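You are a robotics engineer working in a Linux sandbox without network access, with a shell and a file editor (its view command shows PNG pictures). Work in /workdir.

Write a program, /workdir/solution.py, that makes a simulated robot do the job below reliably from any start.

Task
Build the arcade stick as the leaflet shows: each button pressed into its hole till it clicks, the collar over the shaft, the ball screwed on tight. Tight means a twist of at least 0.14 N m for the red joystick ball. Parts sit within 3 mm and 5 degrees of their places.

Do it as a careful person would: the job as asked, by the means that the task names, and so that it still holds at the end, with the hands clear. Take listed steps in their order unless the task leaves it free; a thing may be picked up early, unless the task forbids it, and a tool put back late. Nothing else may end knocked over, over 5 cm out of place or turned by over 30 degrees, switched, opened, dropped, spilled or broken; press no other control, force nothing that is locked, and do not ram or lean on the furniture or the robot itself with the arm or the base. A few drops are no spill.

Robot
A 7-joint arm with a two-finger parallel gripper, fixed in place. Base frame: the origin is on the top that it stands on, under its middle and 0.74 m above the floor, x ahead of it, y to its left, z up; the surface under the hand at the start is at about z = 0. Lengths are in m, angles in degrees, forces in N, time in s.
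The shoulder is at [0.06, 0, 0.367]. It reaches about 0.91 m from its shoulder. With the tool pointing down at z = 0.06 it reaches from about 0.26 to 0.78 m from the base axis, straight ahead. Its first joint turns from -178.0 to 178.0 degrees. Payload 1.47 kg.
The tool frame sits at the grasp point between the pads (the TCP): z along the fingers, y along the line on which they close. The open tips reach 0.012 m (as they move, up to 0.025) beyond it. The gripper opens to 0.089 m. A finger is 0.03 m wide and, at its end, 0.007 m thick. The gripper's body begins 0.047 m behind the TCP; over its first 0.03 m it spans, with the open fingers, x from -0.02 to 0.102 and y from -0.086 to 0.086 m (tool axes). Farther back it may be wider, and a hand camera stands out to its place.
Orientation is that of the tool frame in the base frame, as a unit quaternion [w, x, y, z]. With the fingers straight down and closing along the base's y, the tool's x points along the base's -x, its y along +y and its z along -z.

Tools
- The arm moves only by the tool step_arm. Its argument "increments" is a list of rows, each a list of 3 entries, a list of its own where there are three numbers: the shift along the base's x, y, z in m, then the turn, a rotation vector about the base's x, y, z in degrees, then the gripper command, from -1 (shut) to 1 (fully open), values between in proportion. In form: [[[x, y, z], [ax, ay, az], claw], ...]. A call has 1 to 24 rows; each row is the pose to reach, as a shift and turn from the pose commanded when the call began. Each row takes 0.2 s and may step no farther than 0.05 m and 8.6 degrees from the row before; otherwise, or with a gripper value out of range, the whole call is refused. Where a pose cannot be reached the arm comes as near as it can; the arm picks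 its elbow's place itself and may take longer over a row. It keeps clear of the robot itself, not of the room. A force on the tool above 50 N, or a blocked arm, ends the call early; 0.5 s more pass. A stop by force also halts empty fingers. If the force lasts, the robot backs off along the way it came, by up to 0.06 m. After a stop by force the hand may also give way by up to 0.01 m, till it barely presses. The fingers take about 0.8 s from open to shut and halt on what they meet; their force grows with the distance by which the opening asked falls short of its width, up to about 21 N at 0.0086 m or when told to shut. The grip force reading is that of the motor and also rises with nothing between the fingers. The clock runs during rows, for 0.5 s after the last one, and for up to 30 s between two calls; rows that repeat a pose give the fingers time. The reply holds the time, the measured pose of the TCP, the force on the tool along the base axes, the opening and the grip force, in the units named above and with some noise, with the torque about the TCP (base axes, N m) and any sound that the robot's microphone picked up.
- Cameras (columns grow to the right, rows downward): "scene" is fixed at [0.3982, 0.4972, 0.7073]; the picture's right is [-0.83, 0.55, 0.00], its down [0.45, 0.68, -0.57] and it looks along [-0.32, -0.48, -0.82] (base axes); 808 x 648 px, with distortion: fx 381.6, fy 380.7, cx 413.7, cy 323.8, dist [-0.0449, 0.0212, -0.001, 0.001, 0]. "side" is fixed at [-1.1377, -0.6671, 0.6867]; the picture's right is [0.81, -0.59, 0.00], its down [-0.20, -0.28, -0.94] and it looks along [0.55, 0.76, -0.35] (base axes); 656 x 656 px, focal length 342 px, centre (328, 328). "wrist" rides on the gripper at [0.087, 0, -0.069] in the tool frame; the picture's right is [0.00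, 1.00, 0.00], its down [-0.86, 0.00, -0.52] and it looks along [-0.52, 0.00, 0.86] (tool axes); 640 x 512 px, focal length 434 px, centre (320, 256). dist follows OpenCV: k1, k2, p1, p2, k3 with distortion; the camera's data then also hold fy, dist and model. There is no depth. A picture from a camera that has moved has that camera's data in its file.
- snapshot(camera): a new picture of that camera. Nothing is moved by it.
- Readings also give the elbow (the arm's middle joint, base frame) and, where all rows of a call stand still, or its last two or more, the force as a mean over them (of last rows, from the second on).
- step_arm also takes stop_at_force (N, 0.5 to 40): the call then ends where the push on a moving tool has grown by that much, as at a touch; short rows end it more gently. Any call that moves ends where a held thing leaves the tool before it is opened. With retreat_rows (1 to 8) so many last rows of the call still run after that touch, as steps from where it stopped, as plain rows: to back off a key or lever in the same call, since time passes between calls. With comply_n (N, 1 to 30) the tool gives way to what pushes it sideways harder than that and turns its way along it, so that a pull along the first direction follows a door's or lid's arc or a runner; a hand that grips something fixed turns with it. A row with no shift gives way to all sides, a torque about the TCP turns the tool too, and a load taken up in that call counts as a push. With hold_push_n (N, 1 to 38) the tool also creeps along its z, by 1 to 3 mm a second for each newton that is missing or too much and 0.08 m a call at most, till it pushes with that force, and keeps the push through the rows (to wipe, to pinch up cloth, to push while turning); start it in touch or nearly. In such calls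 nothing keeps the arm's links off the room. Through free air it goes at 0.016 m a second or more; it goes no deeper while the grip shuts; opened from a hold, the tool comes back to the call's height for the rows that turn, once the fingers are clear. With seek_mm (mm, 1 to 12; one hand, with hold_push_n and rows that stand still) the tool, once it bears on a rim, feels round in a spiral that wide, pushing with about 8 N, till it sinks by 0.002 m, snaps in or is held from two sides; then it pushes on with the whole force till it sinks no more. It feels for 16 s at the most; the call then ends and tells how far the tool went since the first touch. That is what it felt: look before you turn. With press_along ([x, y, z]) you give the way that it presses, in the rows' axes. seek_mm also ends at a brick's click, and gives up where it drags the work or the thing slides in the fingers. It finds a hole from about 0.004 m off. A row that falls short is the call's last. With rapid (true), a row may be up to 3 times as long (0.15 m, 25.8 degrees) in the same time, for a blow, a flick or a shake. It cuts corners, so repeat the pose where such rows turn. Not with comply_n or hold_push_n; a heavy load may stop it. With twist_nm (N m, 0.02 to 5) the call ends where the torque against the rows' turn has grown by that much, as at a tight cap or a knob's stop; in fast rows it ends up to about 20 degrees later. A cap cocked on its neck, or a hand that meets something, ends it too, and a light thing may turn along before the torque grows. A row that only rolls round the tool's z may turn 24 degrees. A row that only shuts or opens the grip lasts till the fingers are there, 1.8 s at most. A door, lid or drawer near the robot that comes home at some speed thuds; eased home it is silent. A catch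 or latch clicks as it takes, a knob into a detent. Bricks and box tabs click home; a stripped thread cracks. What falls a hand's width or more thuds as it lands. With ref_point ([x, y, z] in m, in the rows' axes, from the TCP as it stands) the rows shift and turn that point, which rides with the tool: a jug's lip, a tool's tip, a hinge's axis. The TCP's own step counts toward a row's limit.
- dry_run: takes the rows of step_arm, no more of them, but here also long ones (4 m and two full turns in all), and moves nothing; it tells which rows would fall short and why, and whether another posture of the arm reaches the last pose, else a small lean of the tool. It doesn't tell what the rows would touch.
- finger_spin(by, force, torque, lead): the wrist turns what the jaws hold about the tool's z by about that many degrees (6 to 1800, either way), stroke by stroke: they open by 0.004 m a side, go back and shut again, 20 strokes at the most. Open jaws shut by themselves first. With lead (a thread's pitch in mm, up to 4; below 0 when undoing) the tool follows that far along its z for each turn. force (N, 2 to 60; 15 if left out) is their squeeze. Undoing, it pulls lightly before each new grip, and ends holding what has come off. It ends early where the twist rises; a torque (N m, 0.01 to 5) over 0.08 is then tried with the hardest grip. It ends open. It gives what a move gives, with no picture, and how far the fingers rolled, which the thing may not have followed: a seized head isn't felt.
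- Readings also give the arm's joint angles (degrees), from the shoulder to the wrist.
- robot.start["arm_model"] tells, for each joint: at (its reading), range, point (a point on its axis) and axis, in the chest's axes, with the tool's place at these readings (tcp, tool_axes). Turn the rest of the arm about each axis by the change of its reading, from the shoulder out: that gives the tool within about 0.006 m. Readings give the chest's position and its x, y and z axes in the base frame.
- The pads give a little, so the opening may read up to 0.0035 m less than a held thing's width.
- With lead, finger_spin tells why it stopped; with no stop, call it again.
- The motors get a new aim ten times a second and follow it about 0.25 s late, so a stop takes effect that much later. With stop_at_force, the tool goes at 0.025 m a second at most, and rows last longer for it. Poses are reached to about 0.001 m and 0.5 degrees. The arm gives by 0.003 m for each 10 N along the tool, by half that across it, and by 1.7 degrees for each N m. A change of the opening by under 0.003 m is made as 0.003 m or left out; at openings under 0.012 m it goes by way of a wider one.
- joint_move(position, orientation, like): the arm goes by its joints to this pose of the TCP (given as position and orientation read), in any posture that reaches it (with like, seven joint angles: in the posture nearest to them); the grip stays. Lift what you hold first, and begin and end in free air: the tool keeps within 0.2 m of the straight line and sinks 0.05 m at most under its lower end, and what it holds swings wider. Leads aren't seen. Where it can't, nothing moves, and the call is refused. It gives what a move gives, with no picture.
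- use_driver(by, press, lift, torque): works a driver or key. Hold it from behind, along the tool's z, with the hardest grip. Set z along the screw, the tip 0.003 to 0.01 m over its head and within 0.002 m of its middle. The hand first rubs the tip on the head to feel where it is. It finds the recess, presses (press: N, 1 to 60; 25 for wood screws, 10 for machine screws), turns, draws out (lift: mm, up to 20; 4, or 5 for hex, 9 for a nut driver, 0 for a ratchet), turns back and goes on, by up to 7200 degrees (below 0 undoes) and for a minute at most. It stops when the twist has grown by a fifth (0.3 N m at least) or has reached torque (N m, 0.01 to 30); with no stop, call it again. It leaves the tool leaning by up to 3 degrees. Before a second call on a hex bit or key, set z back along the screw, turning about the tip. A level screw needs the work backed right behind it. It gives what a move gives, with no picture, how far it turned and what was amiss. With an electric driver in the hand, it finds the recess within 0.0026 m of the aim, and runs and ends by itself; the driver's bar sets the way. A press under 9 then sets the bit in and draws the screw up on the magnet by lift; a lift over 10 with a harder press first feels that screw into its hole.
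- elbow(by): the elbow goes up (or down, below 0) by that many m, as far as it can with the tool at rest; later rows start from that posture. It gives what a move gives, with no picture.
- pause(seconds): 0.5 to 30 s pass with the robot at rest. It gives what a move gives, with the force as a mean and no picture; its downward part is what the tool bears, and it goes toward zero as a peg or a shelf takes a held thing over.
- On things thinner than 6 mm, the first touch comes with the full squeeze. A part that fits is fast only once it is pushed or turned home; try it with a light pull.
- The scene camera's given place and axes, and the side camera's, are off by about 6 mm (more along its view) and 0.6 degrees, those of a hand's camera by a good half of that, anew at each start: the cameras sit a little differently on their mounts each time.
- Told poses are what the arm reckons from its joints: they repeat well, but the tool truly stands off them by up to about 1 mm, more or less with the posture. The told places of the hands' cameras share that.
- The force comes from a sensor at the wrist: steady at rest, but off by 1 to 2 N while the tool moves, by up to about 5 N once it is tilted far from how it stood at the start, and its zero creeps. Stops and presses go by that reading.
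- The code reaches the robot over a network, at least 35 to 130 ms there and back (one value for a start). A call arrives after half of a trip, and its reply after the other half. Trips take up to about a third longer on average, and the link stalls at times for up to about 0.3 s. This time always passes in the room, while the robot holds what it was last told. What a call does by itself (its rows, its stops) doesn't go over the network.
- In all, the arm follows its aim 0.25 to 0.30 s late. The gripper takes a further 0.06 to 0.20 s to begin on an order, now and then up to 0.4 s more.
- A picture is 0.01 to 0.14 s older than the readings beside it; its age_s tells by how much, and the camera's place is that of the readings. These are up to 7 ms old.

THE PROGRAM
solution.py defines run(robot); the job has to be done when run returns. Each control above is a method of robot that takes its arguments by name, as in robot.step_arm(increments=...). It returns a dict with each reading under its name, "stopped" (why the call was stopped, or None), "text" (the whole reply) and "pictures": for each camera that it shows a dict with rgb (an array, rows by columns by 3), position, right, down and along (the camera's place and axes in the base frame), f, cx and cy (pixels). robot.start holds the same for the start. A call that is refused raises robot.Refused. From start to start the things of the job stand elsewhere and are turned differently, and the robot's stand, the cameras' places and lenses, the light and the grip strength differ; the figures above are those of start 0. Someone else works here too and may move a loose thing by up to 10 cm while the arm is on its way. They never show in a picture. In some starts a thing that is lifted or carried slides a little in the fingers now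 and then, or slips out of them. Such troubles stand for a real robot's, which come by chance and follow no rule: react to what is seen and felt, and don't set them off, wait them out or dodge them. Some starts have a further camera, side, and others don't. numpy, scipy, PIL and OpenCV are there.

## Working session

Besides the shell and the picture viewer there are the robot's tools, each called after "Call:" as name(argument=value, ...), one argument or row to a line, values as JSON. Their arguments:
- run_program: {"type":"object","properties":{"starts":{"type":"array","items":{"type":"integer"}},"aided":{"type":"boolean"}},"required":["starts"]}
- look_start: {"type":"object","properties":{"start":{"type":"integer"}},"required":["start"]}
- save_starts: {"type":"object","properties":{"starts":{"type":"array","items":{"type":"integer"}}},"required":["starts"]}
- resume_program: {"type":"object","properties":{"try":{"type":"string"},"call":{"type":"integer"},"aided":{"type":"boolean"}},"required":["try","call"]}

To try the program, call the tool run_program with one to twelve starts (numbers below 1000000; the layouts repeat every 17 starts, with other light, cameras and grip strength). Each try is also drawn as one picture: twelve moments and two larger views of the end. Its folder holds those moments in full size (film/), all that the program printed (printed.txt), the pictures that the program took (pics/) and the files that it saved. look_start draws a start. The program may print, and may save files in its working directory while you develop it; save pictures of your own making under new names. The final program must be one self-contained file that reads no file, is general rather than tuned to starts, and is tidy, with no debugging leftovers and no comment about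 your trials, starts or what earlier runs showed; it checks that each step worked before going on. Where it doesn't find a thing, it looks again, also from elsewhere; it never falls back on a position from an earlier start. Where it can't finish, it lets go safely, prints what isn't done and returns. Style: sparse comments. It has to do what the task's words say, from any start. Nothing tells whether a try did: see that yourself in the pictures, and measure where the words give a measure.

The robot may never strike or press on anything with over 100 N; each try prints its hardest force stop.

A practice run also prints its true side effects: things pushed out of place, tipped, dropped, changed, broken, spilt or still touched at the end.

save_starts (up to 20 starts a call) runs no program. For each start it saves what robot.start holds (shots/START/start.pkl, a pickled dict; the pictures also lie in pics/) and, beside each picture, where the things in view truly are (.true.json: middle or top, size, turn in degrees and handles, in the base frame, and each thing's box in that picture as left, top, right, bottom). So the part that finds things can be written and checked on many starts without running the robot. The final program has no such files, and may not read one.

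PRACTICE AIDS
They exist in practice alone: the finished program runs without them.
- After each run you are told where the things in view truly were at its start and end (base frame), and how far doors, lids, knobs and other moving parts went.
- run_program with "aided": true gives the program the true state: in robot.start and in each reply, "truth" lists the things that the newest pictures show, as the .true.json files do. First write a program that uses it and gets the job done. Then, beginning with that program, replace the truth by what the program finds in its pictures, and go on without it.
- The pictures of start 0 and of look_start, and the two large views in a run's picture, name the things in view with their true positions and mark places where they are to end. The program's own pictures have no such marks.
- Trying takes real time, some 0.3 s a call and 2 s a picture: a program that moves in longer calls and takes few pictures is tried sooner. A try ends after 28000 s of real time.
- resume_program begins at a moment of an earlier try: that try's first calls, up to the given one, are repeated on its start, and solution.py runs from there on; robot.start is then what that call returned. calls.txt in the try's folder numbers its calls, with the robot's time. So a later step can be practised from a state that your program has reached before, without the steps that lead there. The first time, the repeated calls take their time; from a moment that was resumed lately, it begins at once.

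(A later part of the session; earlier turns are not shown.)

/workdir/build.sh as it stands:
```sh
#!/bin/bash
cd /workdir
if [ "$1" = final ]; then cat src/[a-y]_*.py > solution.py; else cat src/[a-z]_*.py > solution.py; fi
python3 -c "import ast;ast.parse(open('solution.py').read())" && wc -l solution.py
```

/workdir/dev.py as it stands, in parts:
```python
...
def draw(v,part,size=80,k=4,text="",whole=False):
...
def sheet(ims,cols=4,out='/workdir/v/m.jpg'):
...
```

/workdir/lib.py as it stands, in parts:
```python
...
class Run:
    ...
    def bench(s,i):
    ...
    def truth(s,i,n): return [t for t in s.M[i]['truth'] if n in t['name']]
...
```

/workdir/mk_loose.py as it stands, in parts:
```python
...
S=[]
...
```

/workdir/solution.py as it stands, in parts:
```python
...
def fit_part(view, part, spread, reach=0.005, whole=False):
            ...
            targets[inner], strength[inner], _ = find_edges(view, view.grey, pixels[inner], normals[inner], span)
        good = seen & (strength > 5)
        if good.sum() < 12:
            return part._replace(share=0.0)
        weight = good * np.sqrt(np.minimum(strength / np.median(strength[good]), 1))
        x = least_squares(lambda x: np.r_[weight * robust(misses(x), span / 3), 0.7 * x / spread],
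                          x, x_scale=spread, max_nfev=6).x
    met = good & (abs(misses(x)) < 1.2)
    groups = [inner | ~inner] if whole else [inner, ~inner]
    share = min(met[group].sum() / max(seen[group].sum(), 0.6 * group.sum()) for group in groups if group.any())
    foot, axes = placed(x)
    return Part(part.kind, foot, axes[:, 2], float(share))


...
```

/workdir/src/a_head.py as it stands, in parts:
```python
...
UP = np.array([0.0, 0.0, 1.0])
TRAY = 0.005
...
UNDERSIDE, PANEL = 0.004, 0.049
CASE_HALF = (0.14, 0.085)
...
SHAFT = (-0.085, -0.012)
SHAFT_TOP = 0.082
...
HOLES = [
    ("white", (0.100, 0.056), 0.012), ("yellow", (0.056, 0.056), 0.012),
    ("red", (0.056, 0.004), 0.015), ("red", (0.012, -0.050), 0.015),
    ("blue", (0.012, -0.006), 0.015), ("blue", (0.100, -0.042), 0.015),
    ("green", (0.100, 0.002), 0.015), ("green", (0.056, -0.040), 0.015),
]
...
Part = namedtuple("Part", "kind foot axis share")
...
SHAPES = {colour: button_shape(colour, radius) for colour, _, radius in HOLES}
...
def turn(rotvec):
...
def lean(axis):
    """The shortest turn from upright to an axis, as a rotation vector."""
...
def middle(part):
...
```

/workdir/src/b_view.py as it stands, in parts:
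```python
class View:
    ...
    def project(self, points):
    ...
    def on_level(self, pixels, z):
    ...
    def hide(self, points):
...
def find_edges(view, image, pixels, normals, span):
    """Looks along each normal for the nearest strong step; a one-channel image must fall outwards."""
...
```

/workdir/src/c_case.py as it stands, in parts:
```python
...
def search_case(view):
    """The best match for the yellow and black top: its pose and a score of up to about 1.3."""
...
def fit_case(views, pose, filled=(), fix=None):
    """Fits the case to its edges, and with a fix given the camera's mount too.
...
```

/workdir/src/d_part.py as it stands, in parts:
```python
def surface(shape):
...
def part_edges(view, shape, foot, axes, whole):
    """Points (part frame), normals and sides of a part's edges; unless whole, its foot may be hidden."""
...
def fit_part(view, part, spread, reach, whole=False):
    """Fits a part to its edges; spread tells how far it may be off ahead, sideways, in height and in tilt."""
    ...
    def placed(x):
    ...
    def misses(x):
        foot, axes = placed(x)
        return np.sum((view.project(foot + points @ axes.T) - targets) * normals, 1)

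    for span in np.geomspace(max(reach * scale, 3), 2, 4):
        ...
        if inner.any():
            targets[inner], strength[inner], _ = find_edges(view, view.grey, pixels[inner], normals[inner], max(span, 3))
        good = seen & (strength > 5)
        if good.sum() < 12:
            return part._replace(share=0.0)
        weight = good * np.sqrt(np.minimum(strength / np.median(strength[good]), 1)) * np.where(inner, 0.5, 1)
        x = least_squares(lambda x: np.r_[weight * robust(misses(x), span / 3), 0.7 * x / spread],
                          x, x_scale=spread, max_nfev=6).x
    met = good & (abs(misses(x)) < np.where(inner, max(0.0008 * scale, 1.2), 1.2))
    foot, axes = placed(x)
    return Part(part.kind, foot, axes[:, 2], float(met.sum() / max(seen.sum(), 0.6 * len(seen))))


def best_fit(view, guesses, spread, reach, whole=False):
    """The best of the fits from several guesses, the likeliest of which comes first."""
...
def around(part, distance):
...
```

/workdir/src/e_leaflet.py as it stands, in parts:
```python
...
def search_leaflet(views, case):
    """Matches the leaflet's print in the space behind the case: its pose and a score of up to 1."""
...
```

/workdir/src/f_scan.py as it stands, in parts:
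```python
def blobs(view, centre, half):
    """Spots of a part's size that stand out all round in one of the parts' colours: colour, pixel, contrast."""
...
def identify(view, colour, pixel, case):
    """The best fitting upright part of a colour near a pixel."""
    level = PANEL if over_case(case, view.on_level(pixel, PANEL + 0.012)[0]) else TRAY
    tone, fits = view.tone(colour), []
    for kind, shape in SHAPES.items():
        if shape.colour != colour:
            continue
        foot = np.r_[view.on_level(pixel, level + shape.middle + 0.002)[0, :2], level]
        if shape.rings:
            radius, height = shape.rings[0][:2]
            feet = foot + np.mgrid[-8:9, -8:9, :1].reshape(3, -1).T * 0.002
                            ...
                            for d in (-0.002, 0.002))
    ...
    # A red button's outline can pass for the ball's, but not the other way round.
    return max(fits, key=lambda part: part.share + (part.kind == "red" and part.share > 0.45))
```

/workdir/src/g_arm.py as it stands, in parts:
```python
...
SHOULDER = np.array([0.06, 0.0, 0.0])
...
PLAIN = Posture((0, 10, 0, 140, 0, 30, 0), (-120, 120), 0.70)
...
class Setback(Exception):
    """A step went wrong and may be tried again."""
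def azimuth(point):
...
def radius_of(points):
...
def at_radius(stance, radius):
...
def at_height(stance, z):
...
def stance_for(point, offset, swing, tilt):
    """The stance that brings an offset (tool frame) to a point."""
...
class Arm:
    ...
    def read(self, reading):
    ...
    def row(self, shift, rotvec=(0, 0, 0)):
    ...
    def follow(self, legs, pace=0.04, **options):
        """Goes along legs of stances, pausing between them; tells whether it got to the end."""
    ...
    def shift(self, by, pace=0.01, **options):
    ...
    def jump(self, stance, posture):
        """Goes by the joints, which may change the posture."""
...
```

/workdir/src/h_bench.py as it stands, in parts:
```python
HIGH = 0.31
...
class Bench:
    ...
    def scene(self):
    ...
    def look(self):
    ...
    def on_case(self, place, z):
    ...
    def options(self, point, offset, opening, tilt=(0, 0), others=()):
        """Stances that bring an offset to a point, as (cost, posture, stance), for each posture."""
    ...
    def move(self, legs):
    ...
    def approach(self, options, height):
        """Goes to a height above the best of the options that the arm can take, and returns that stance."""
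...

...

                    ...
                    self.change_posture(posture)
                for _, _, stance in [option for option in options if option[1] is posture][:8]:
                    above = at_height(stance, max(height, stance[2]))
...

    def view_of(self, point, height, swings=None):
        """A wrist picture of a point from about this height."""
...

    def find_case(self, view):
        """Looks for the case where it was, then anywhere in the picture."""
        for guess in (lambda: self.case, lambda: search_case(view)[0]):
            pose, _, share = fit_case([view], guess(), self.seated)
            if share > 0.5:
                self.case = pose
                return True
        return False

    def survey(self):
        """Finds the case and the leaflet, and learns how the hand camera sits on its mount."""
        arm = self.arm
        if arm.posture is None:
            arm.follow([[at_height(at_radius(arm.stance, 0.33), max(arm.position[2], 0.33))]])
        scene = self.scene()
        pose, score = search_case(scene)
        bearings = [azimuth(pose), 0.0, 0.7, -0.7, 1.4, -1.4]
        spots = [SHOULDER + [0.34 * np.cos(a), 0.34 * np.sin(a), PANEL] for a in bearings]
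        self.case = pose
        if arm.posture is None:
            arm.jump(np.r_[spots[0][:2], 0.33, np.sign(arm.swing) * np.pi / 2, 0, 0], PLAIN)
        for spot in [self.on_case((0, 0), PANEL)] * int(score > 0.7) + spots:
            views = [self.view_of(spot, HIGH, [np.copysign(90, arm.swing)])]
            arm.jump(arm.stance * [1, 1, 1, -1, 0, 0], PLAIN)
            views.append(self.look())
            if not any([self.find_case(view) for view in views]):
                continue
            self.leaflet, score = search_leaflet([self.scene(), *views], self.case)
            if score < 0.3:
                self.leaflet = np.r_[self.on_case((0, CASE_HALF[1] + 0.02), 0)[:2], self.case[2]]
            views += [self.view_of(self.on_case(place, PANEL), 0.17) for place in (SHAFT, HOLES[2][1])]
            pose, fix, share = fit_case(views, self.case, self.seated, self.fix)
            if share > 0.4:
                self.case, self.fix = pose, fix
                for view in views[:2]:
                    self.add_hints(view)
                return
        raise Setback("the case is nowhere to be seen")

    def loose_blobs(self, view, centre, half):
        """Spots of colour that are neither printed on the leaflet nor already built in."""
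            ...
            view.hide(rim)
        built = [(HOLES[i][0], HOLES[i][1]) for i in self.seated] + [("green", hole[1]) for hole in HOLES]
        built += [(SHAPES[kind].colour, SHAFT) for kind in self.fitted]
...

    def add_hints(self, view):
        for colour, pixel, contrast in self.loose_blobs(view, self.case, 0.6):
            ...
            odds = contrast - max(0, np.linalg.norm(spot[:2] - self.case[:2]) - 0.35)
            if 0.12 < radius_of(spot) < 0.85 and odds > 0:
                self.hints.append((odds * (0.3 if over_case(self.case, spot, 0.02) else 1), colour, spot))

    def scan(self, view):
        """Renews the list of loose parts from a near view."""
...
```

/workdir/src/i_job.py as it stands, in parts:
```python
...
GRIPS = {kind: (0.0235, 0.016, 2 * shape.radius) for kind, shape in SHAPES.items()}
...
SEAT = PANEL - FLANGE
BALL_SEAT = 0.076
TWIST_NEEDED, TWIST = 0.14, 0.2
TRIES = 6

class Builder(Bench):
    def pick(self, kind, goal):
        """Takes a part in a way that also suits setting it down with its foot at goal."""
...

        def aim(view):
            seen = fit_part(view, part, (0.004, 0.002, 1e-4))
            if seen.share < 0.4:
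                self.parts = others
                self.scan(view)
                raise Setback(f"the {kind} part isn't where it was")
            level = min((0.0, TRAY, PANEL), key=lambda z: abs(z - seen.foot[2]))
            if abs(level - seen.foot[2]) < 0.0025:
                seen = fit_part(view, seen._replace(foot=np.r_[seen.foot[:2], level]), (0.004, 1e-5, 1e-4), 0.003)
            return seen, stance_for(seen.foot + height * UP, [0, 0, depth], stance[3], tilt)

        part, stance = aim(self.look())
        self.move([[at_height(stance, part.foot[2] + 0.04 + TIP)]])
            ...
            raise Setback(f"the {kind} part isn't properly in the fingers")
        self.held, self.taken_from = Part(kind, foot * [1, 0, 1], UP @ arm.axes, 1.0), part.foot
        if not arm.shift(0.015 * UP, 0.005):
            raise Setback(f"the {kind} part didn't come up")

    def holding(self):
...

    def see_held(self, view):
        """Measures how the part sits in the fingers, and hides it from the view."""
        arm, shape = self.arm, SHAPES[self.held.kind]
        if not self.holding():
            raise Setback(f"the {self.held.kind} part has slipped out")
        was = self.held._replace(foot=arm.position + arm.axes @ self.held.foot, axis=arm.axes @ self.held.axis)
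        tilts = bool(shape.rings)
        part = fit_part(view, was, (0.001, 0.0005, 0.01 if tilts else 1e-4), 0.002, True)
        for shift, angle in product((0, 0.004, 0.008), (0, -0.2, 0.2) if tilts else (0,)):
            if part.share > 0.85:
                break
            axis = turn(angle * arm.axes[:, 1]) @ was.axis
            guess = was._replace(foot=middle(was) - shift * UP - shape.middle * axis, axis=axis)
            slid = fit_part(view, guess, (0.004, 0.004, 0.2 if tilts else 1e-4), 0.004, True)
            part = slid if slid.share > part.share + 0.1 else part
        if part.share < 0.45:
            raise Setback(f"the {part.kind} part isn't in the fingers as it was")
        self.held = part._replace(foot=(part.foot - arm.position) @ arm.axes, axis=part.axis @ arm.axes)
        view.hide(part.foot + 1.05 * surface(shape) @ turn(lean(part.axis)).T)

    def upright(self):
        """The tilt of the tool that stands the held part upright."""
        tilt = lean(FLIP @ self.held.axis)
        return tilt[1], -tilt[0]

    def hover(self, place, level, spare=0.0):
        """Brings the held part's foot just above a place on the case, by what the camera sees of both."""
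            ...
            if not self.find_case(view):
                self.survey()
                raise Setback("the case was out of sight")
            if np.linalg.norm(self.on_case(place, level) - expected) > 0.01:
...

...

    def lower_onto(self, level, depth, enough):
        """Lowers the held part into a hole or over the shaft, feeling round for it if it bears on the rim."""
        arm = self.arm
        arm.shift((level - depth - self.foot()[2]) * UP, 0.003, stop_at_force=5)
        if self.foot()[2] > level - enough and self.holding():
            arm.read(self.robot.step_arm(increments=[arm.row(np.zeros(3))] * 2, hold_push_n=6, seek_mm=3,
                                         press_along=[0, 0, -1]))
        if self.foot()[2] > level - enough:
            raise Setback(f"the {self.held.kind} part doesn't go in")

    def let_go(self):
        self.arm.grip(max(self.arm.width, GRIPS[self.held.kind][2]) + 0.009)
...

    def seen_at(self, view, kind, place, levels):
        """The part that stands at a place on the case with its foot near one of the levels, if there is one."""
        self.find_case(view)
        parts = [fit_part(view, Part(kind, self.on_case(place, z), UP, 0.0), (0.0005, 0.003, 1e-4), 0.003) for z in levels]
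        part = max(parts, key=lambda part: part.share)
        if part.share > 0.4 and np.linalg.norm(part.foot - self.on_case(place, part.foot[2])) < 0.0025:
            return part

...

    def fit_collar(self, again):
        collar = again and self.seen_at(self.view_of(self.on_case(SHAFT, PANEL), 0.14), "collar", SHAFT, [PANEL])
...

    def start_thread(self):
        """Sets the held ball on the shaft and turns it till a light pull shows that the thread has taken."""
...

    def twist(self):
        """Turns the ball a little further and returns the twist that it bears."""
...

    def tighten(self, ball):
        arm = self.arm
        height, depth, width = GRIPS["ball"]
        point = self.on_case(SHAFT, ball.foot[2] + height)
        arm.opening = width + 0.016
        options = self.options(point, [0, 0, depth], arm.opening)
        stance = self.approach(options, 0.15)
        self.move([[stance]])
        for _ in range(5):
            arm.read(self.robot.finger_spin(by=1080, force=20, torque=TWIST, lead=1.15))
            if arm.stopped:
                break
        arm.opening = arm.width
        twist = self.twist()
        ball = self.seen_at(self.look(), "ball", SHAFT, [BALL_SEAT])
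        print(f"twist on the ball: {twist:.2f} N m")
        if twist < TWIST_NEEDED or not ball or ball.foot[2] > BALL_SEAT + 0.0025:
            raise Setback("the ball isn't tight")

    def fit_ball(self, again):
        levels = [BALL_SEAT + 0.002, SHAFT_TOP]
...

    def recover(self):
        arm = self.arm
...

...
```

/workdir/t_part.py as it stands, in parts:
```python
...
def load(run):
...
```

View /workdir/v/m.jpg

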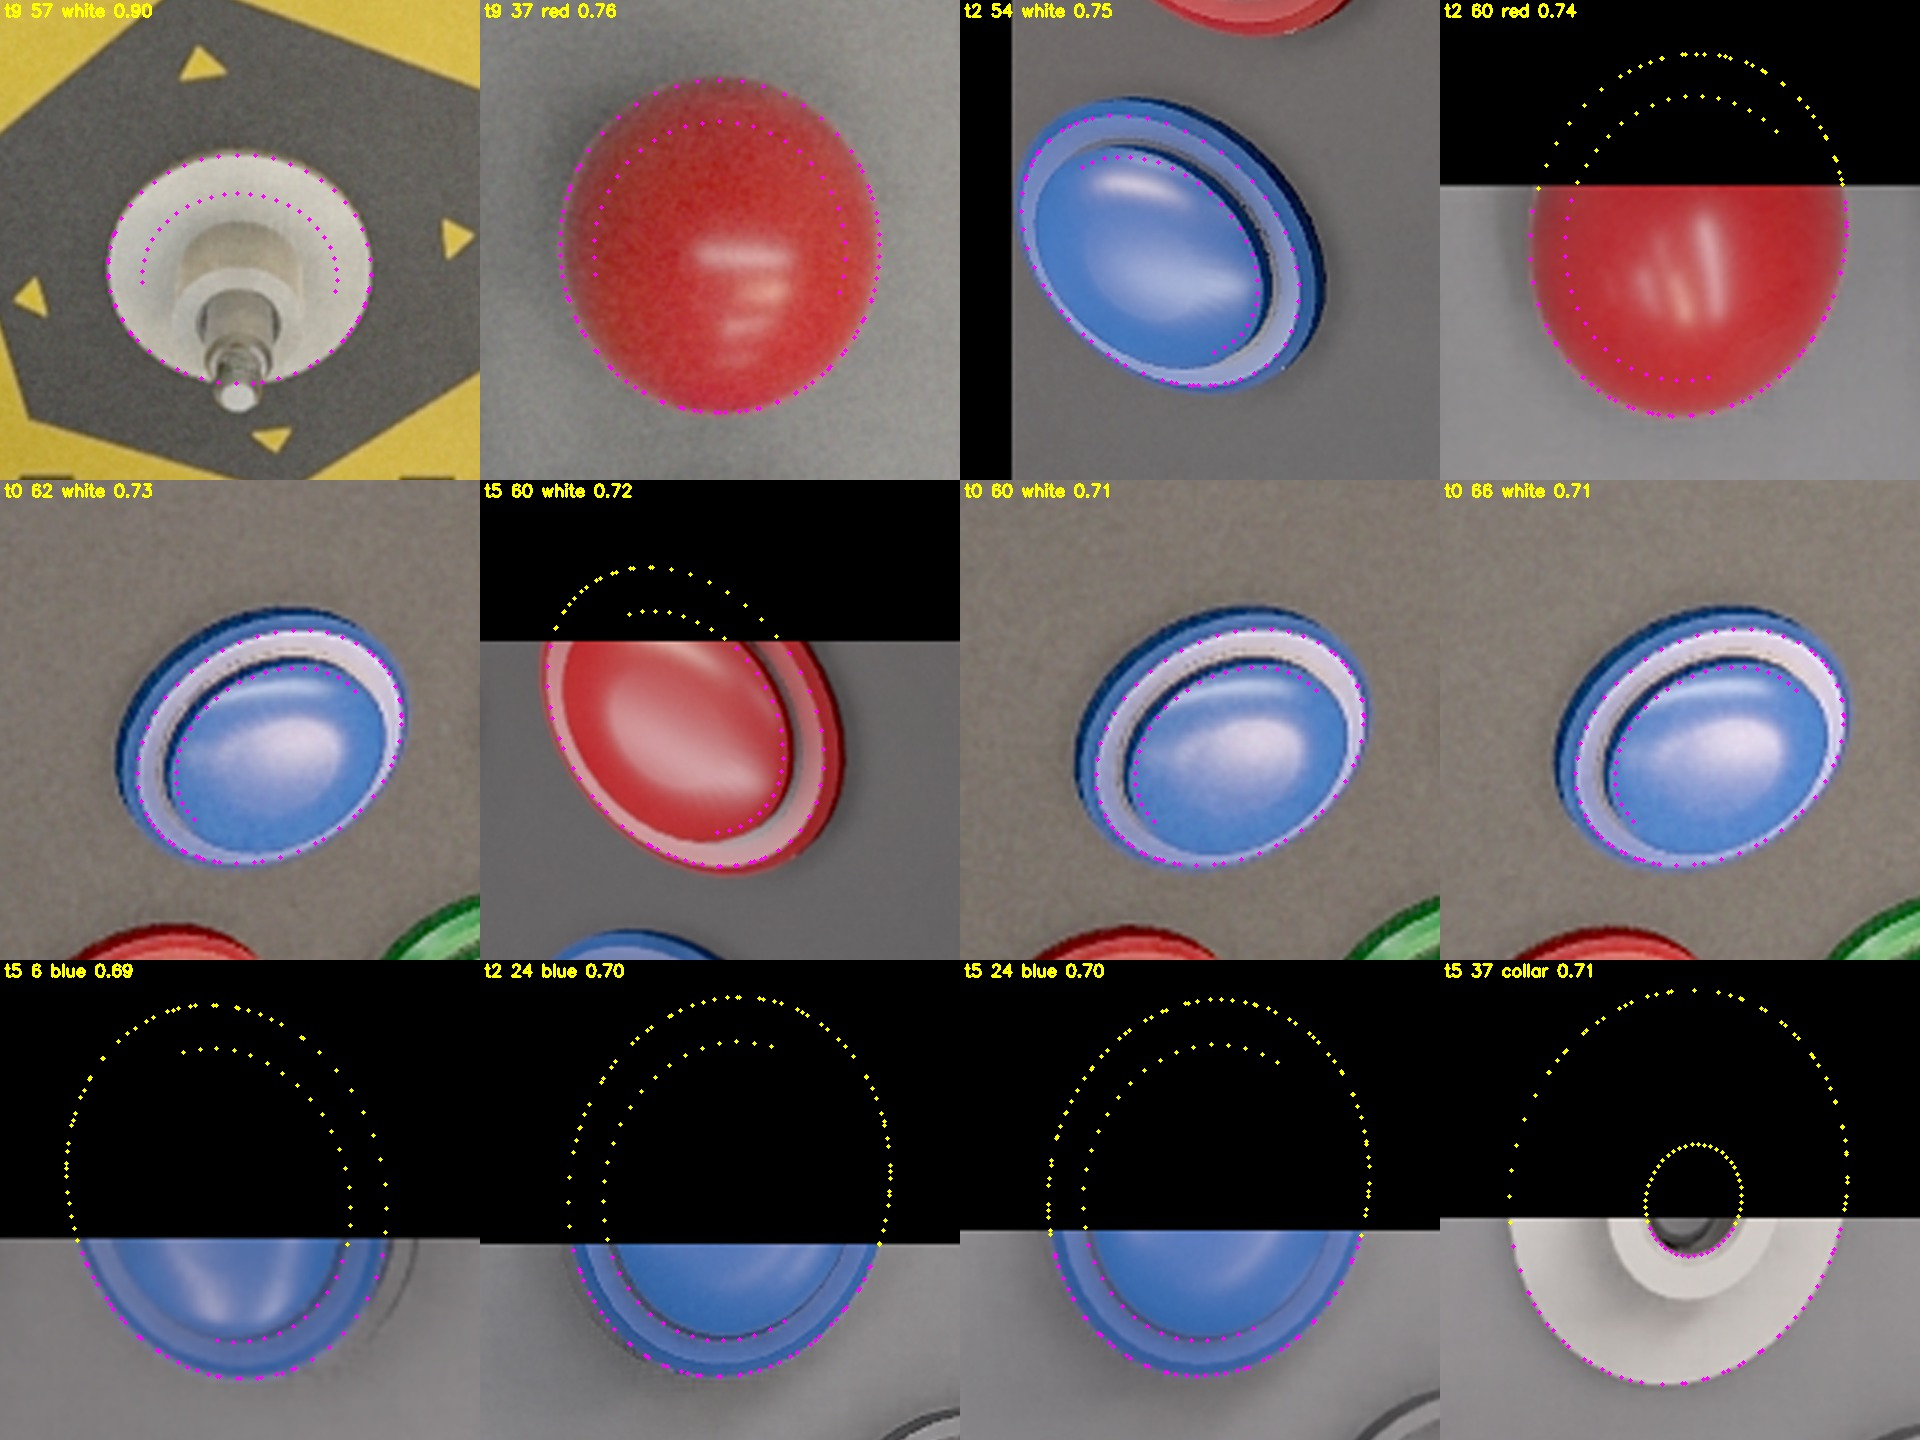

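```bash
cd /workdir; python3 - <<'EOF'
p='src/d_part.py'; s=open(p).read()
s=s.replace('''    foot, axes = placed(x)
    return Part(part.kind, foot, axes[:, 2], float(met.sum() / max(seen.sum(), 0.6 * len(seen))))
''','''    groups = [inner | ~inner] if whole else [inner, ~inner]
    share = min(met[group].sum() / max(seen[group].sum(), 0.6 * group.sum()) for group in groups if group.any())
    foot, axes = placed(x)
    return Part(part.kind, foot, axes[:, 2], float(share))
''')
open(p,'w').write(s)
p='src/f_scan.py'; s=open(p).read()
s=s.replace('part.share > 0.45))','part.share > 0.6))')
open(p,'w').write(s)
p='src/h_bench.py'; s=open(p).read()
old=s[s.index("        built = [(HOLES[i][0]"):s.index("    def add_hints")]
new='''        built = [HOLES[i][1] for i in self.seated] + [SHAFT] * bool(self.fitted)
        return [(colour, pixel, contrast) for colour, pixel, contrast in blobs(view, centre, half)
                if all(np.linalg.norm(view.on_level(pixel, PANEL + 0.003)[0] - self.on_case(place, PANEL)) > 0.018
                       for place in built + [hole[1] for hole in HOLES if colour == "green"])]

'''
s=s.replace(old,new)
open(p,'w').write(s)
EOF
time python3 t_scan2.py 010_start9 010_start2 010_start0 010_start5; python3 t_loose.py 2>&1 | tail -3
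```

```text
172 [0.42 0.51 0.6  0.7  1.  ]
9 [0.73, 0.38, 0.35, 0.35, 0.35, 0.35, 0.33, 0.32, 0.31]
[('010_start0', 38, 'green'), ('010_start0', 43, 'green')]
  File "/workdir/t_loose.py", line 8, in <module>
    a=fit_part(v,g,(0.004,0.002,1e-4)); w=fit_part(v,g,(0.004,0.002,1e-4),0.005,True)
TypeError: fit_part() missing 1 required positional argument: 'reach'
real	1m42.181s
user	1m28.911s
sys	0m3.596s
```

```bash
cd /workdir; cat > t_inner.py <<'EOF'
exec(open('lib.py').read())
S=pickle.load(open('loose.pkl','rb')); RR={}
out={}
for n,i,k,foot,ring,sc in S:
    if ring<6: continue
    R=RR.setdefault(n,None) or Run(n); RR[n]=R
    v=R.bench(i).look()
    kind='red' if k=='ball' else k
    p=best_fit(v,around(Part(kind,foot+(0.009*(k=='ball'))*-UP,UP,0),0.002)[:1],(0.004,0.004,0.003,0),0.004)
    pts,nr,sd=part_edges(v,SHAPES[kind],p.foot,np.eye(3),False); inner=sd<0
    px=v.project(p.foot+pts[inner]); res=[]
    for img in (v.grey,v.rgb):
        t,s,seen=find_edges(v,img,px,nr[inner],max(3,0.001*sc)); d=np.sum((t-px)*nr[inner],1)/sc*1000
        res+=[np.mean((s>5)&(abs(d)<max(0.8,1200/sc))),np.mean((s>5)&(abs(d)<1.2)),np.median(s),np.median(d)]
    other=fit_part(v,Part('ball',p.foot+0.008*UP,UP,0),(0.006,0.006,0.003,0),0.005).share if kind=='red' else 0
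    out.setdefault(k,[]).append(res+[other])
for k,r in out.items():
    r=np.array(r); print(k,len(r)); print(np.percentile(r,[0,10,50,90,100],axis=0))
EOF
python3 t_inner.py
```

```text
collar 18
[[  0.98   1.    64.97  -0.27   0.98   1.    65.    -0.27   0.  ]
 [  1.     1.    74.61  -0.     1.     1.    74.65  -0.     0.  ]
 [  1.     1.    94.67   0.05   1.     1.    94.71   0.05   0.  ]
 [  1.     1.   114.48   0.17   1.     1.   114.61   0.17   0.  ]
 [  1.     1.   119.85   0.2    1.     1.   119.86   0.21   0.  ]]
ball 29
[[ 0.    0.    0.   -1.82  0.    0.    0.58 -1.7   0.92]
 [ 0.    0.    0.   -1.66  0.    0.    1.84 -0.47  0.98]
 [ 0.    0.    0.26 -0.58  0.    0.04  3.11 -0.17  1.  ]
 [ 0.    0.    1.77  0.23  0.22  0.33  4.73  0.01  1.  ]
 [ 0.    0.04  2.55  0.59  0.42  0.6   6.45  0.11  1.  ]]
red 26
[[ 0.8   0.84 13.47 -0.02  0.56  0.56 17.1  -0.05  0.2 ]
 [ 0.9   0.98 16.8   0.01  0.65  0.73 21.39 -0.01  0.26]
 [ 1.    1.   25.5   0.14  0.96  1.   28.12  0.06  0.49]
 [ 1.    1.   31.06  0.53  1.    1.   36.34  0.47  0.62]
 [ 1.    1.   38.73  0.74  1.    1.   39.02  0.79  0.82]]
blue 53
[[ 0.84  0.96 16.37 -0.03  0.64  0.64 18.99 -0.04  0.  ]
 [ 1.    1.   20.55  0.01  0.8   0.96 22.35 -0.01  0.  ]
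 [ 1.    1.   26.83  0.07  1.    1.   29.23  0.06  0.  ]
 [ 1.    1.   35.24  0.48  1.    1.   39.7   0.5   0.  ]
 [ 1.    1.   42.65  0.65  1.    1.   42.72  0.75  0.  ]]
green 41
[[ 0.46  0.92  9.23 -0.09  0.42  0.84  9.92 -0.08  0.  ]
 [ 0.77  1.   22.66 -0.01  0.77  0.96 24.44 -0.02  0.  ]
 [ 1.    1.   30.48  0.07  1.    1.   33.11  0.08  0.  ]
 [ 1.    1.   51.41  0.43  1.    1.   54.6   0.42  0.  ]
 [ 1.    1.   86.77  0.8   1.    1.   88.43  0.81  0.  ]]
yellow 17
[[  1.     1.    26.47  -0.08   0.92   1.    29.24  -0.07   0.  ]
 [  1.     1.    40.84  -0.04   0.95   1.    45.84  -0.04   0.  ]
 [  1.     1.    66.19  -0.     1.     1.    71.03  -0.01   0.  ]
 [  1.     1.    75.56   0.11   1.     1.    81.51   0.11   0.  ]
 [  1.     1.    97.14   0.21   1.     1.   100.22   0.2    0.  ]]
white 12
[[  1.     1.    43.23  -0.     0.77   0.92  43.23  -0.     0.  ]
 [  1.     1.    66.67   0.     0.93   1.    66.81   0.01   0.  ]
 [  1.     1.    83.97   0.02   1.     1.    83.98   0.03   0.  ]
 [  1.     1.   121.9    0.07   1.     1.   122.01   0.1    0.  ]
 [  1.     1.   132.51   0.12   1.     1.   132.55   0.12   0.  ]]
```

```bash
cd /workdir; sed -i 's/max(0.0008 \* scale, 1.2)/max(0.0012 * scale, 1.2)/' src/d_part.py
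python3 - <<'EOF'
p='src/h_bench.py'; s=open(p).read()
old=s[s.index("    def find_case(self, view):"):s.index("    def loose_blobs")]
new='''    def find_case(self, view):
        """Looks for the case where it was, then anywhere in the picture."""
        for guess in (lambda: self.case, lambda: search_case(view)[0]):
            pose, _, share = fit_case([view], guess(), self.seated)
            if share > 0.5:
                self.case = pose
                return True
        return False

    def case_spots(self):
        """Places to look at for the case: where the scene camera shows it, then all round."""
        pose, score = search_case(self.scene())
        spots = [SHOULDER + [0.34 * np.cos(a), 0.34 * np.sin(a), PANEL] for a in (0.0, 0.7, -0.7, 1.4, -1.4)]
        return [np.r_[pose[:2], PANEL]] * (score > 0.7) + spots

    def regain_case(self):
        if self.find_case(self.view_of(self.on_case((0, 0), PANEL), 0.19)):
            return
        if not any(self.find_case(self.view_of(spot, HIGH)) for spot in self.case_spots()):
            raise Setback("the case is nowhere to be seen")

    def survey(self):
        """Finds the case and the leaflet, and learns how the hand camera sits on its mount."""
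        arm = self.arm
        arm.follow([[at_height(at_radius(arm.stance, 0.33), max(arm.position[2], 0.33))]])
        spots = self.case_spots()
        self.case = np.r_[spots[0][:2], 0.0]
        arm.jump(np.r_[at_radius(spots[0], 0.34)[:2], 0.33, np.copysign(np.pi / 2, arm.swing), 0, 0], PLAIN)
        for _ in range(len(spots)):
            views = [self.view_of(spots.pop(0), HIGH, [np.copysign(90, arm.swing)])]
            arm.jump(arm.stance * [1, 1, 1, -1, 0, 0], PLAIN)
            views.append(self.look())
            (pose, score), (other, _) = sorted(map(search_case, views), key=lambda found: -found[1])
            if score < 0.7:
                continue
            spots.insert(0, np.r_[pose[:2], PANEL])
            if np.linalg.norm((other - pose)[:2]) < 0.03:
                pose[:2] = (pose + other)[:2] / 2
            pose, fix, share = fit_case(views, pose, self.seated, self.fix)
            if share < 0.6:
                continue
            self.case, self.fix = pose, fix
            self.leaflet, score = search_leaflet([self.scene(), *views], pose)
            if score < 0.3:
                self.leaflet = np.r_[self.on_case((0, CASE_HALF[1] + 0.02), 0)[:2], pose[2]]
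            for view in views:
                self.add_hints(view)
            views += [self.view_of(self.on_case(place, PANEL), 0.17) for place in (SHAFT, HOLES[2][1])]
            pose, fix, share = fit_case(views, pose, self.seated, fix)
            if share > 0.6:
                self.case, self.fix = pose, fix
                return
        raise Setback("the case is nowhere to be seen")

'''
s=s.replace(old,new)
s=s.replace("if 0.12 < radius_of(spot) < 0.85 and odds > 0:","if 0.12 < radius_of(spot) < 0.85 and abs(azimuth(spot)) < 2.1 and odds > 0:")
s=s.replace("if option[1] is posture][:8]:","if option[1] is posture][:12:2]:")
open(p,'w').write(s)

p='src/i_job.py'; s=open(p).read()
s=s.replace('''BALL_SEAT = 0.076
TWIST_NEEDED, TWIST = 0.14, 0.2
''','''BALL_SEAT = 0.075
TWIST = 0.2
''')
old=s[s.index("        def aim(view):"):s.index("        part, stance = aim(self.look())")]
new='''        def aim(view):
            seen = best_fit(view, around(part, 0.004), (0.004, 0.004, 0.002, 0), 0.003)
            if seen.share < 0.5:
                self.parts = others
                self.scan(view)
                raise Setback(f"the {kind} part isn't where it was")
            level = min((0.0, TRAY, PANEL), key=lambda z: abs(z - seen.foot[2]))
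            if abs(level - seen.foot[2]) < 0.0025:
                seen = fit_part(view, seen._replace(foot=np.r_[seen.foot[:2], level]), (0.004, 0.004, 0, 0), 0.002)
            return seen, stance_for(seen.foot + height * UP, [0, 0, depth], stance[3], tilt)

'''
s=s.replace(old,new)
s=s.replace('''        self.held, self.taken_from = Part(kind, foot * [1, 0, 1], UP @ arm.axes, 1.0), part.foot
''','''        self.held = self.grasped = Part(kind, foot * [1, 0, 1], UP @ arm.axes, 1.0)
        self.taken_from = part.foot
''')
old=s[s.index("    def see_held"):s.index("    def upright")]
new='''    def see_held(self, view):
        """Measures how the part sits in the fingers, and hides it from the view."""
        arm, shape = self.arm, SHAPES[self.held.kind]
        if not self.holding():
            raise Setback(f"the {self.held.kind} part has slipped out")
        was = self.grasped._replace(foot=arm.position + arm.axes @ self.grasped.foot, axis=arm.axes @ self.grasped.axis)
        guesses = [was._replace(foot=was.foot - slide * UP) for slide in (0, 0.003, 0.006, 0.009)]
        part = best_fit(view, guesses, (0.0002, 0.001, 0.003, 0.003), 0.002, True)
        askew = False
        if part.share < 0.8:
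            tilts = [turn(angle * arm.axes[:, 1]) @ was.axis for angle in ((0, -0.2, 0.2) if shape.rings else (0,))]
            guesses = [guess._replace(foot=middle(guess) - shape.middle * axis, axis=axis)
                       for guess in guesses for axis in tilts]
            loose = best_fit(view, guesses, (0.004, 0.001, 0.004, 0.2 * bool(shape.rings)), 0.004, True)
            askew = loose.share > part.share + 0.15
            part = loose if askew else part
        if part.share < 0.45:
            raise Setback(f"the {part.kind} part isn't in the fingers as it was")
        self.held = part._replace(foot=(part.foot - arm.position) @ arm.axes, axis=part.axis @ arm.axes)
        if askew:
            self.grasped = self.held
        view.hide(part.foot + 1.05 * surface(shape) @ turn(lean(part.axis)).T)

'''
s=s.replace(old,new)
s=s.replace('''                self.survey()
                raise Setback("the case was out of sight")''','''                self.regain_case()
                raise Setback("the case was out of sight")''')
old=s[s.index("    def lower_onto"):s.index("    def let_go")]
new='''    def lower_onto(self, level, depth, enough):
        """Lowers the held part into a hole or over the shaft, feeling round for it if it bears on the rim."""
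        arm = self.arm
        arm.shift((level - depth - self.foot()[2]) * UP, 0.003, stop_at_force=12)
        if self.foot()[2] > level - enough / 2 and self.holding():
            arm.read(self.robot.step_arm(increments=[arm.row(np.zeros(3))] * 2, hold_push_n=6, seek_mm=3,
                                         press_along=[0, 0, -1]))
        if self.foot()[2] > level - enough:
            raise Setback(f"the {self.held.kind} part doesn't go in")

'''
s=s.replace(old,new)
s=s.replace('''        parts = [fit_part(view, Part(kind, self.on_case(place, z), UP, 0.0), (0.0005, 0.003, 1e-4), 0.003) for z in levels]
        part = max(parts, key=lambda part: part.share)
        if part.share > 0.4 and''','''        guesses = [Part(kind, self.on_case(place, z), UP, 0.0) for z in levels]
        part = best_fit(view, guesses, (0.0005, 0.0005, 0.003, 0), 0.003, kind == "collar")
        if part.share > 0.45 and''')
old=s[s.index("    def twist(self)"):s.index("    def fit_ball")]
new='''    def tighten(self, ball):
        arm = self.arm
        height, depth, width = GRIPS["ball"]
        arm.opening = width + 0.016
        stance = self.approach(self.options(self.on_case(SHAFT, ball.foot[2] + height), [0, 0, depth], arm.opening), 0.15)
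        self.move([[stance]])
        for _ in range(5):
            arm.read(self.robot.finger_spin(by=1080, force=20, torque=TWIST, lead=1.15))
            if arm.stopped:
                break
        tight = "torque asked for" in (arm.stopped or "")
        arm.opening = arm.width
        ball = self.seen_at(self.view_of(self.on_case(SHAFT, 0.1), 0.17), "ball", SHAFT, [BALL_SEAT])
        if not tight or not ball or ball.foot[2] > BALL_SEAT + 0.0025:
            raise Setback("the ball isn't tight")

'''
s=s.replace(old,new)
open(p,'w').write(s)
EOF
grep -n "torque asked" runs/010_start0/*.txt | head -3 | cut -c1-400; ls runs/010_start0; head -30 runs/010_start0/printed.txt; ./build.sh
```

```text
runs/010_start0/trace.txt:532:263 finge 0 {'by': 1080, 'force': 20, 'torque': 0.2, 'lead': 1.15} t=505.1 [373.7  42.3 110.5] F [ 0.5 -0.2  0.2] Tz -0.01 w=50.0 J [4, 1, 3, 160, 0, 17, 53] the twist at the wrist rose to the torque asked for ['fingers rolled: 134.0', 'strokes: 3']
runs/010_start0/trace.txt:557:275 finge 0 {'by': 1080, 'force': 20, 'torque': 0.2, 'lead': 1.15} t=527.4 [374.1  42.3 107.8] F [-0.1  0.1  0. ] Tz 0.0 w=50.8 J [6, 2, 1, 160, 0, 17, 42] the twist at the wrist rose to the torque asked for ['fingers rolled: 2.0', 'strokes: 2']
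runs/010_start0/trace.txt:582:287 finge 0 {'by': 1080, 'force': 20, 'torque': 0.2, 'lead': 1.15} t=548.6 [373.4  42.4 107.9] F [ 0.2  0.1 -0.1] Tz 0.0 w=51.2 J [6, 2, 1, 160, 0, 17, 40] the twist at the wrist rose to the torque asked for ['fingers rolled: 1.0', 'strokes: 2']
calls.txt
film
film.png
meta.pkl
pics
printed.txt
solution.py
trace.txt
collar: the collar isn't down on the panel
twist on the ball: -0.15 N m
ball: the ball isn't tight
twist on the ball: -0.12 N m
ball: the ball isn't tight
twist on the ball: -0.13 N m
ball: the ball isn't tight
twist on the ball: 0.03 N m
ball: the ball isn't tight
twist on the ball: -0.10 N m
ball: the ball isn't tight
twist on the ball: -0.11 N m
ball: the ball isn't tight
not done: ball
real 821 s, cpu 33 s
1224 solution.py
```

```bash
cd /workdir; cat > t_seen.py <<'EOF'
exec(open('lib.py').read())
ims=[]
for n in ['010_start9','010_start2','010_start0','010_start5']:
    R=Run(n); L=open(R.dir+'/trace.txt').read().split('\n')
    for k,l in enumerate(L):
        if l.startswith('>> seen_at collar') or l.startswith('>> seen_at ball'):
            i=int(L[k-1].split('#')[1]); kind=l.split()[2]
            b=R.bench(i); v=b.look(); b.find_case(v)
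            t=R.truth(i,kind); z=t[0]['foot_top_z'][0] if t else None
            res=[]
            for whole in (False,True):
                levels=[PANEL] if kind=='collar' else [0.077,0.082]
                p=best_fit(v,[Part(kind,b.on_case(SHAFT,zz),UP,0) for zz in levels],(0.0005,0.0005,0.003,0),0.003,whole)
                res.append(p)
            print(n,i,kind,z,[(round(p.foot[2]*1000,1),round(p.share,2)) for p in res])
            if kind=='collar': ims.append(draw(v,res[1],text=f'{n[-2:]} {i} {res[1].share:.2f}',whole=True))
sheet(ims[:12],4)
EOF
python3 t_seen.py
```

```text
010_start9 56 collar 0.049 [(np.float64(50.2), 0.38), (np.float64(48.9), 0.61)]
010_start9 57 collar 0.049 [(np.float64(50.5), 0.96), (np.float64(48.8), 0.95)]
010_start2 53 collar 0.049 [(np.float64(49.3), 0.48), (np.float64(48.9), 0.64)]
010_start2 54 collar 0.049 [(np.float64(49.9), 0.83), (np.float64(48.8), 0.93)]
010_start2 65 collar 0.049 [(np.float64(49.1), 0.6), (np.float64(49.0), 0.78)]
010_start2 66 collar 0.049 [(np.float64(49.9), 0.96), (np.float64(49.0), 0.96)]
010_start2 71 collar 0.049 [(np.float64(48.9), 0.79), (np.float64(48.6), 0.86)]
010_start2 76 ball 0.081 [(np.float64(80.9), 0.45), (np.float64(80.8), 0.93)]
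010_start2 77 ball 0.075 [(np.float64(77.6), 0.43), (np.float64(78.8), 0.47)]
010_start2 78 ball 0.075 [(np.float64(74.1), 0.92), (np.float64(75.1), 0.97)]
010_start2 79 ball 0.075 [(np.float64(74.9), 0.77), (np.float64(75.0), 0.97)]
010_start2 80 ball 0.075 [(np.float64(74.1), 0.9), (np.float64(75.0), 0.97)]
010_start2 81 ball 0.075 [(np.float64(75.1), 0.78), (np.float64(75.2), 0.98)]
010_start2 82 ball 0.075 [(np.float64(74.1), 0.92), (np.float64(75.2), 0.95)]
010_start2 83 ball 0.075 [(np.float64(75.0), 0.77), (np.float64(75.1), 0.98)]
010_start2 84 ball 0.075 [(np.float64(74.3), 0.9), (np.float64(75.2), 0.98)]
010_start2 85 ball 0.075 [(np.float64(74.9), 0.75), (np.float64(75.0), 1.0)]
010_start2 86 ball 0.075 [(np.float64(74.2), 0.9), (np.float64(75.3), 0.95)]
010_start2 87 ball 0.075 [(np.float64(74.9), 0.77), (np.float64(75.0), 0.98)]
010_start0 52 collar 0.049 [(np.float64(50.4), 0.54), (np.float64(48.8), 0.61)]
010_start0 53 collar 0.049 [(np.float64(49.4), 0.92), (np.float64(48.2), 0.92)]
010_start0 58 ball 0.081 [(np.float64(80.8), 0.75), (np.float64(80.8), 0.98)]
010_start0 59 ball 0.075 [(np.float64(74.8), 0.63), (np.float64(74.7), 0.93)]
010_start0 60 ball 0.075 [(np.float64(73.4), 0.87), (np.float64(74.7), 1.0)]
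010_start0 61 ball 0.075 [(np.float64(74.9), 0.67), (np.float64(74.8), 0.93)]
010_start0 62 ball 0.075 [(np.float64(73.5), 0.87), (np.float64(74.6), 1.0)]
010_start0 63 ball 0.075 [(np.float64(74.9), 0.63), (np.float64(74.8), 0.97)]
010_start0 64 ball 0.075 [(np.float64(73.5), 0.87), (np.float64(74.7), 0.98)]
010_start0 65 ball 0.075 [(np.float64(74.9), 0.65), (np.float64(74.8), 1.0)]
010_start0 66 ball 0.075 [(np.float64(73.6), 0.87), (np.float64(74.6), 0.98)]
010_start0 67 ball 0.075 [(np.float64(75.1), 0.65), (np.float64(75.0), 0.98)]
010_start0 68 ball 0.075 [(np.float64(73.5), 0.87), (np.float64(74.7), 1.0)]
010_start0 69 ball 0.075 [(np.float64(74.9), 0.65), (np.float64(74.8), 0.97)]
010_start5 59 collar 0.049 [(np.float64(50.2), 0.5), (np.float64(50.9), 0.43)]
010_start5 60 collar 0.049 [(np.float64(50.8), 0.88), (np.float64(49.5), 0.88)]
```

View /workdir/v/m.jpg

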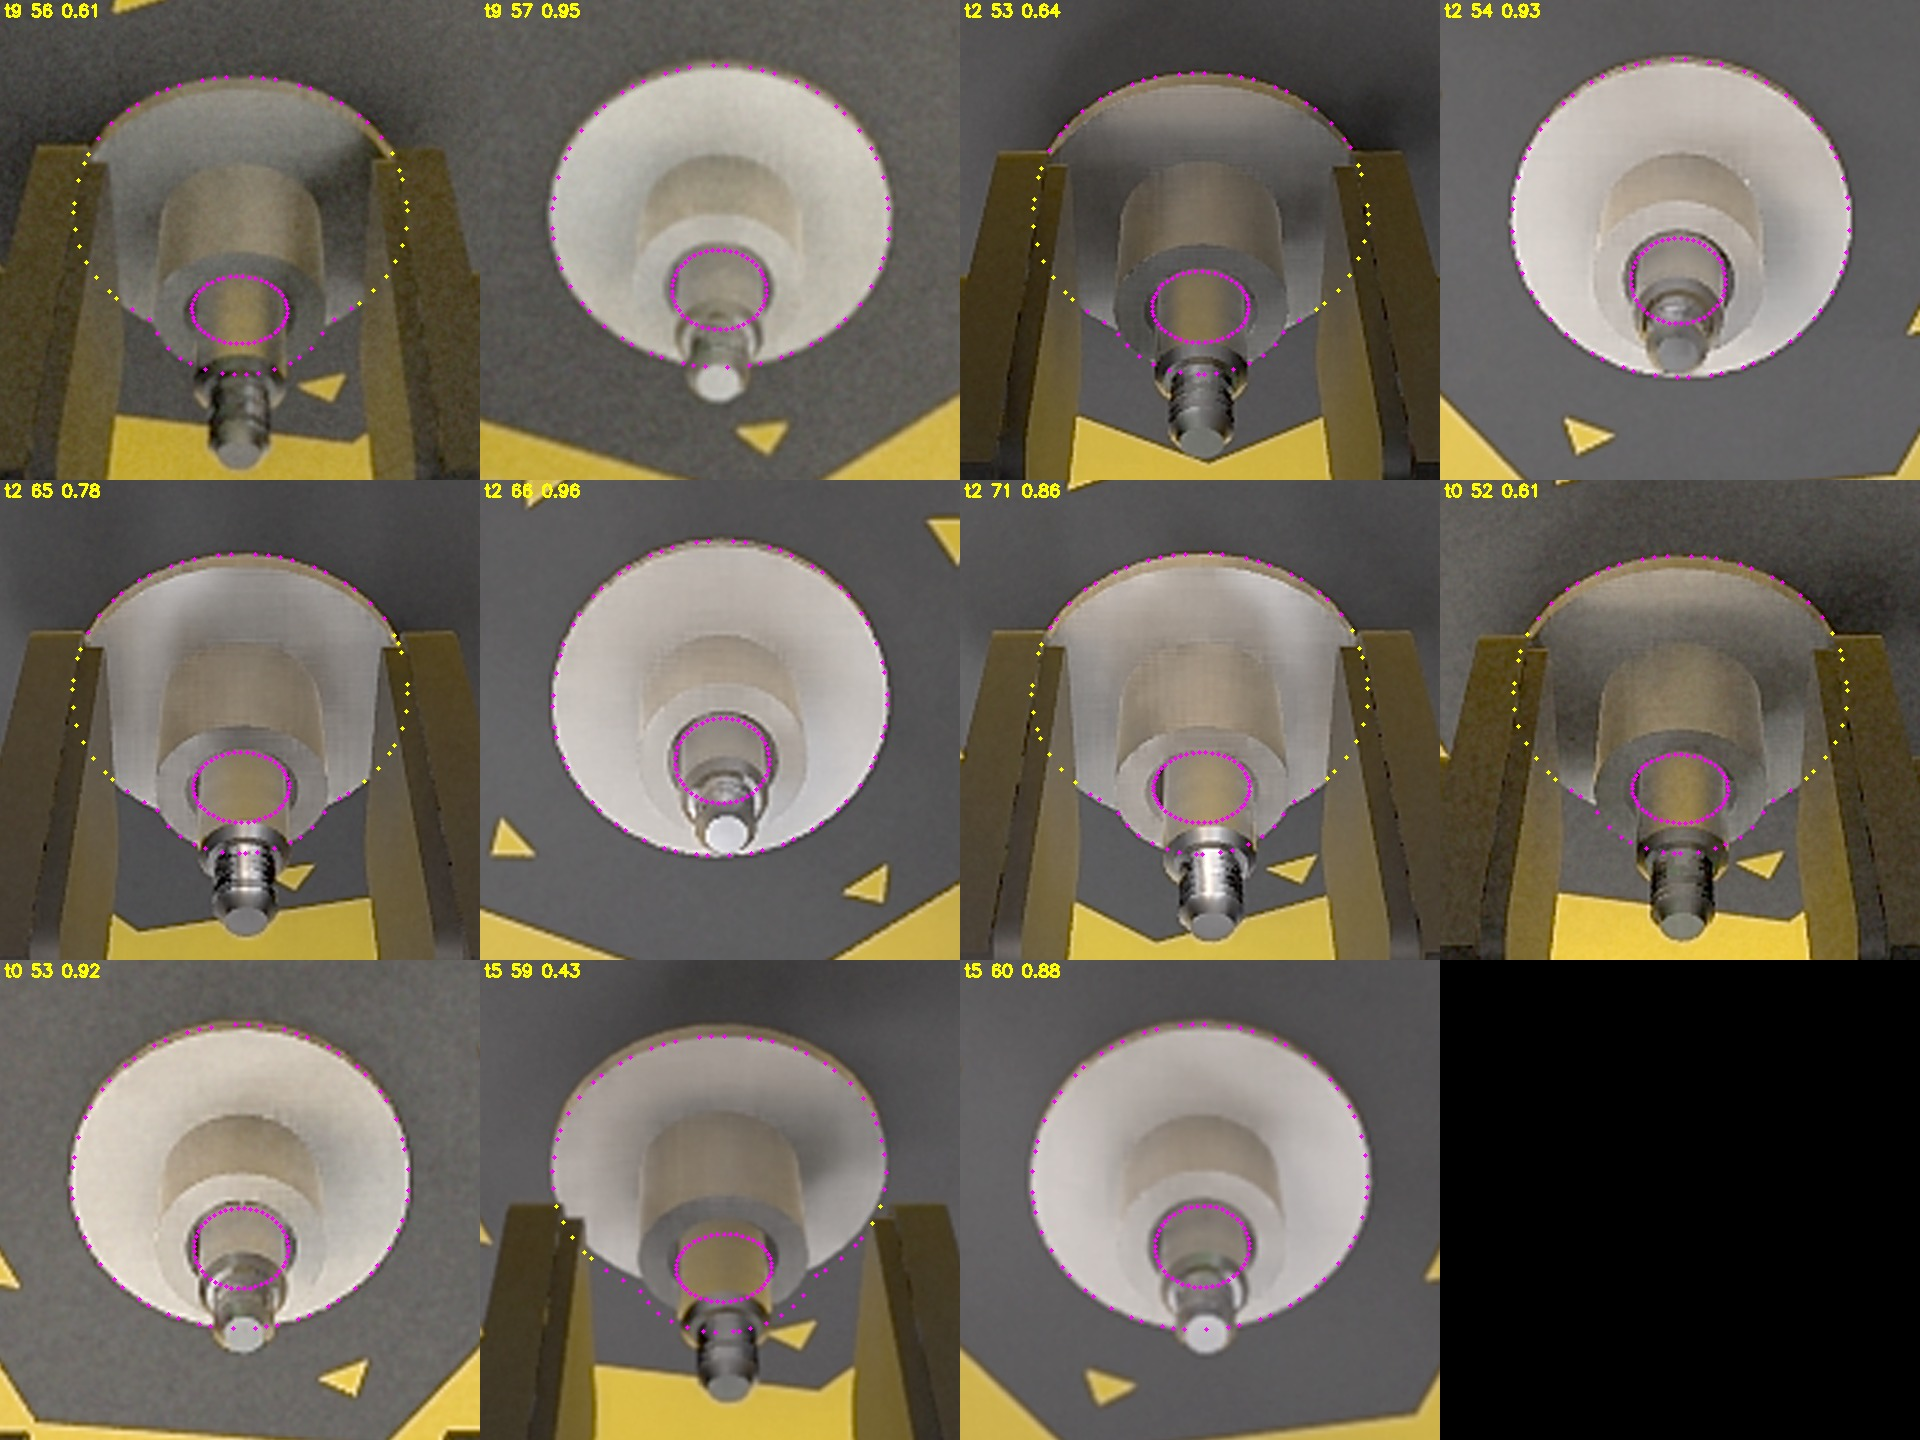

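```bash
cd /workdir; python3 - <<'EOF'
p='src/i_job.py'; s=open(p).read()
s=s.replace('0.003, kind == "collar")','0.003, place == SHAFT)')
old=s[s.index("    def fit_collar"):s.index("    def start_thread")]
new='''    def on_shaft(self, kind, levels):
        """The height of a part's foot on the shaft, or infinity where it isn't there."""
        part = self.seen_at(self.view_of(self.on_case(SHAFT, levels[0]), levels[0] + 0.09), kind, SHAFT, levels)
        return part.foot[2] if part else np.inf

    def fit_collar(self, again):
        if not again or self.on_shaft("collar", [PANEL]) > PANEL + 0.0025:
            if self.held is None:
                self.pick("collar", self.on_case(SHAFT, SHAFT_TOP))
            self.hover(SHAFT, SHAFT_TOP)
            self.lower_onto(SHAFT_TOP, SHAFT_TOP - PANEL - 0.002, 0.02)
            self.let_go()
            if self.on_shaft("collar", [PANEL]) > PANEL + 0.0025:
                raise Setback("the collar isn't down on the panel")
        self.fitted.append("collar")

'''
s=s.replace(old,new)
old=s[s.index("    def tighten"):s.index("    def recover")]
new='''    def tighten(self, foot):
        arm = self.arm
        height, depth, width = GRIPS["ball"]
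        arm.opening = width + 0.016
        stance = self.approach(self.options(self.on_case(SHAFT, foot + height), [0, 0, depth], arm.opening), 0.15)
        self.move([[stance]])
        for _ in range(5):
            arm.read(self.robot.finger_spin(by=1080, force=20, torque=TWIST, lead=1.15))
            if arm.stopped:
                break
        tight = "torque asked for" in (arm.stopped or "")
        if self.on_shaft("ball", [BALL_SEAT]) > BALL_SEAT + 0.002 or not tight:
            raise Setback("the ball isn't tight")

    def fit_ball(self, again):
        levels = [SHAFT_TOP, BALL_SEAT + 0.002]
        foot = self.on_shaft("ball", levels) if again else np.inf
        if foot > SHAFT_TOP + 0.003:
            self.fitted = ["collar"]
            if self.held is None:
                self.pick("ball", self.on_case(SHAFT, SHAFT_TOP))
            self.start_thread()
            self.fitted.append("ball")
            foot = self.on_shaft("ball", levels)
        if foot > SHAFT_TOP + 0.003:
            raise Setback("the ball isn't on the shaft")
        self.tighten(foot)

'''
s=s.replace(old,new)
open(p,'w').write(s)
EOF
./build.sh
```

```text
1224 solution.py
```

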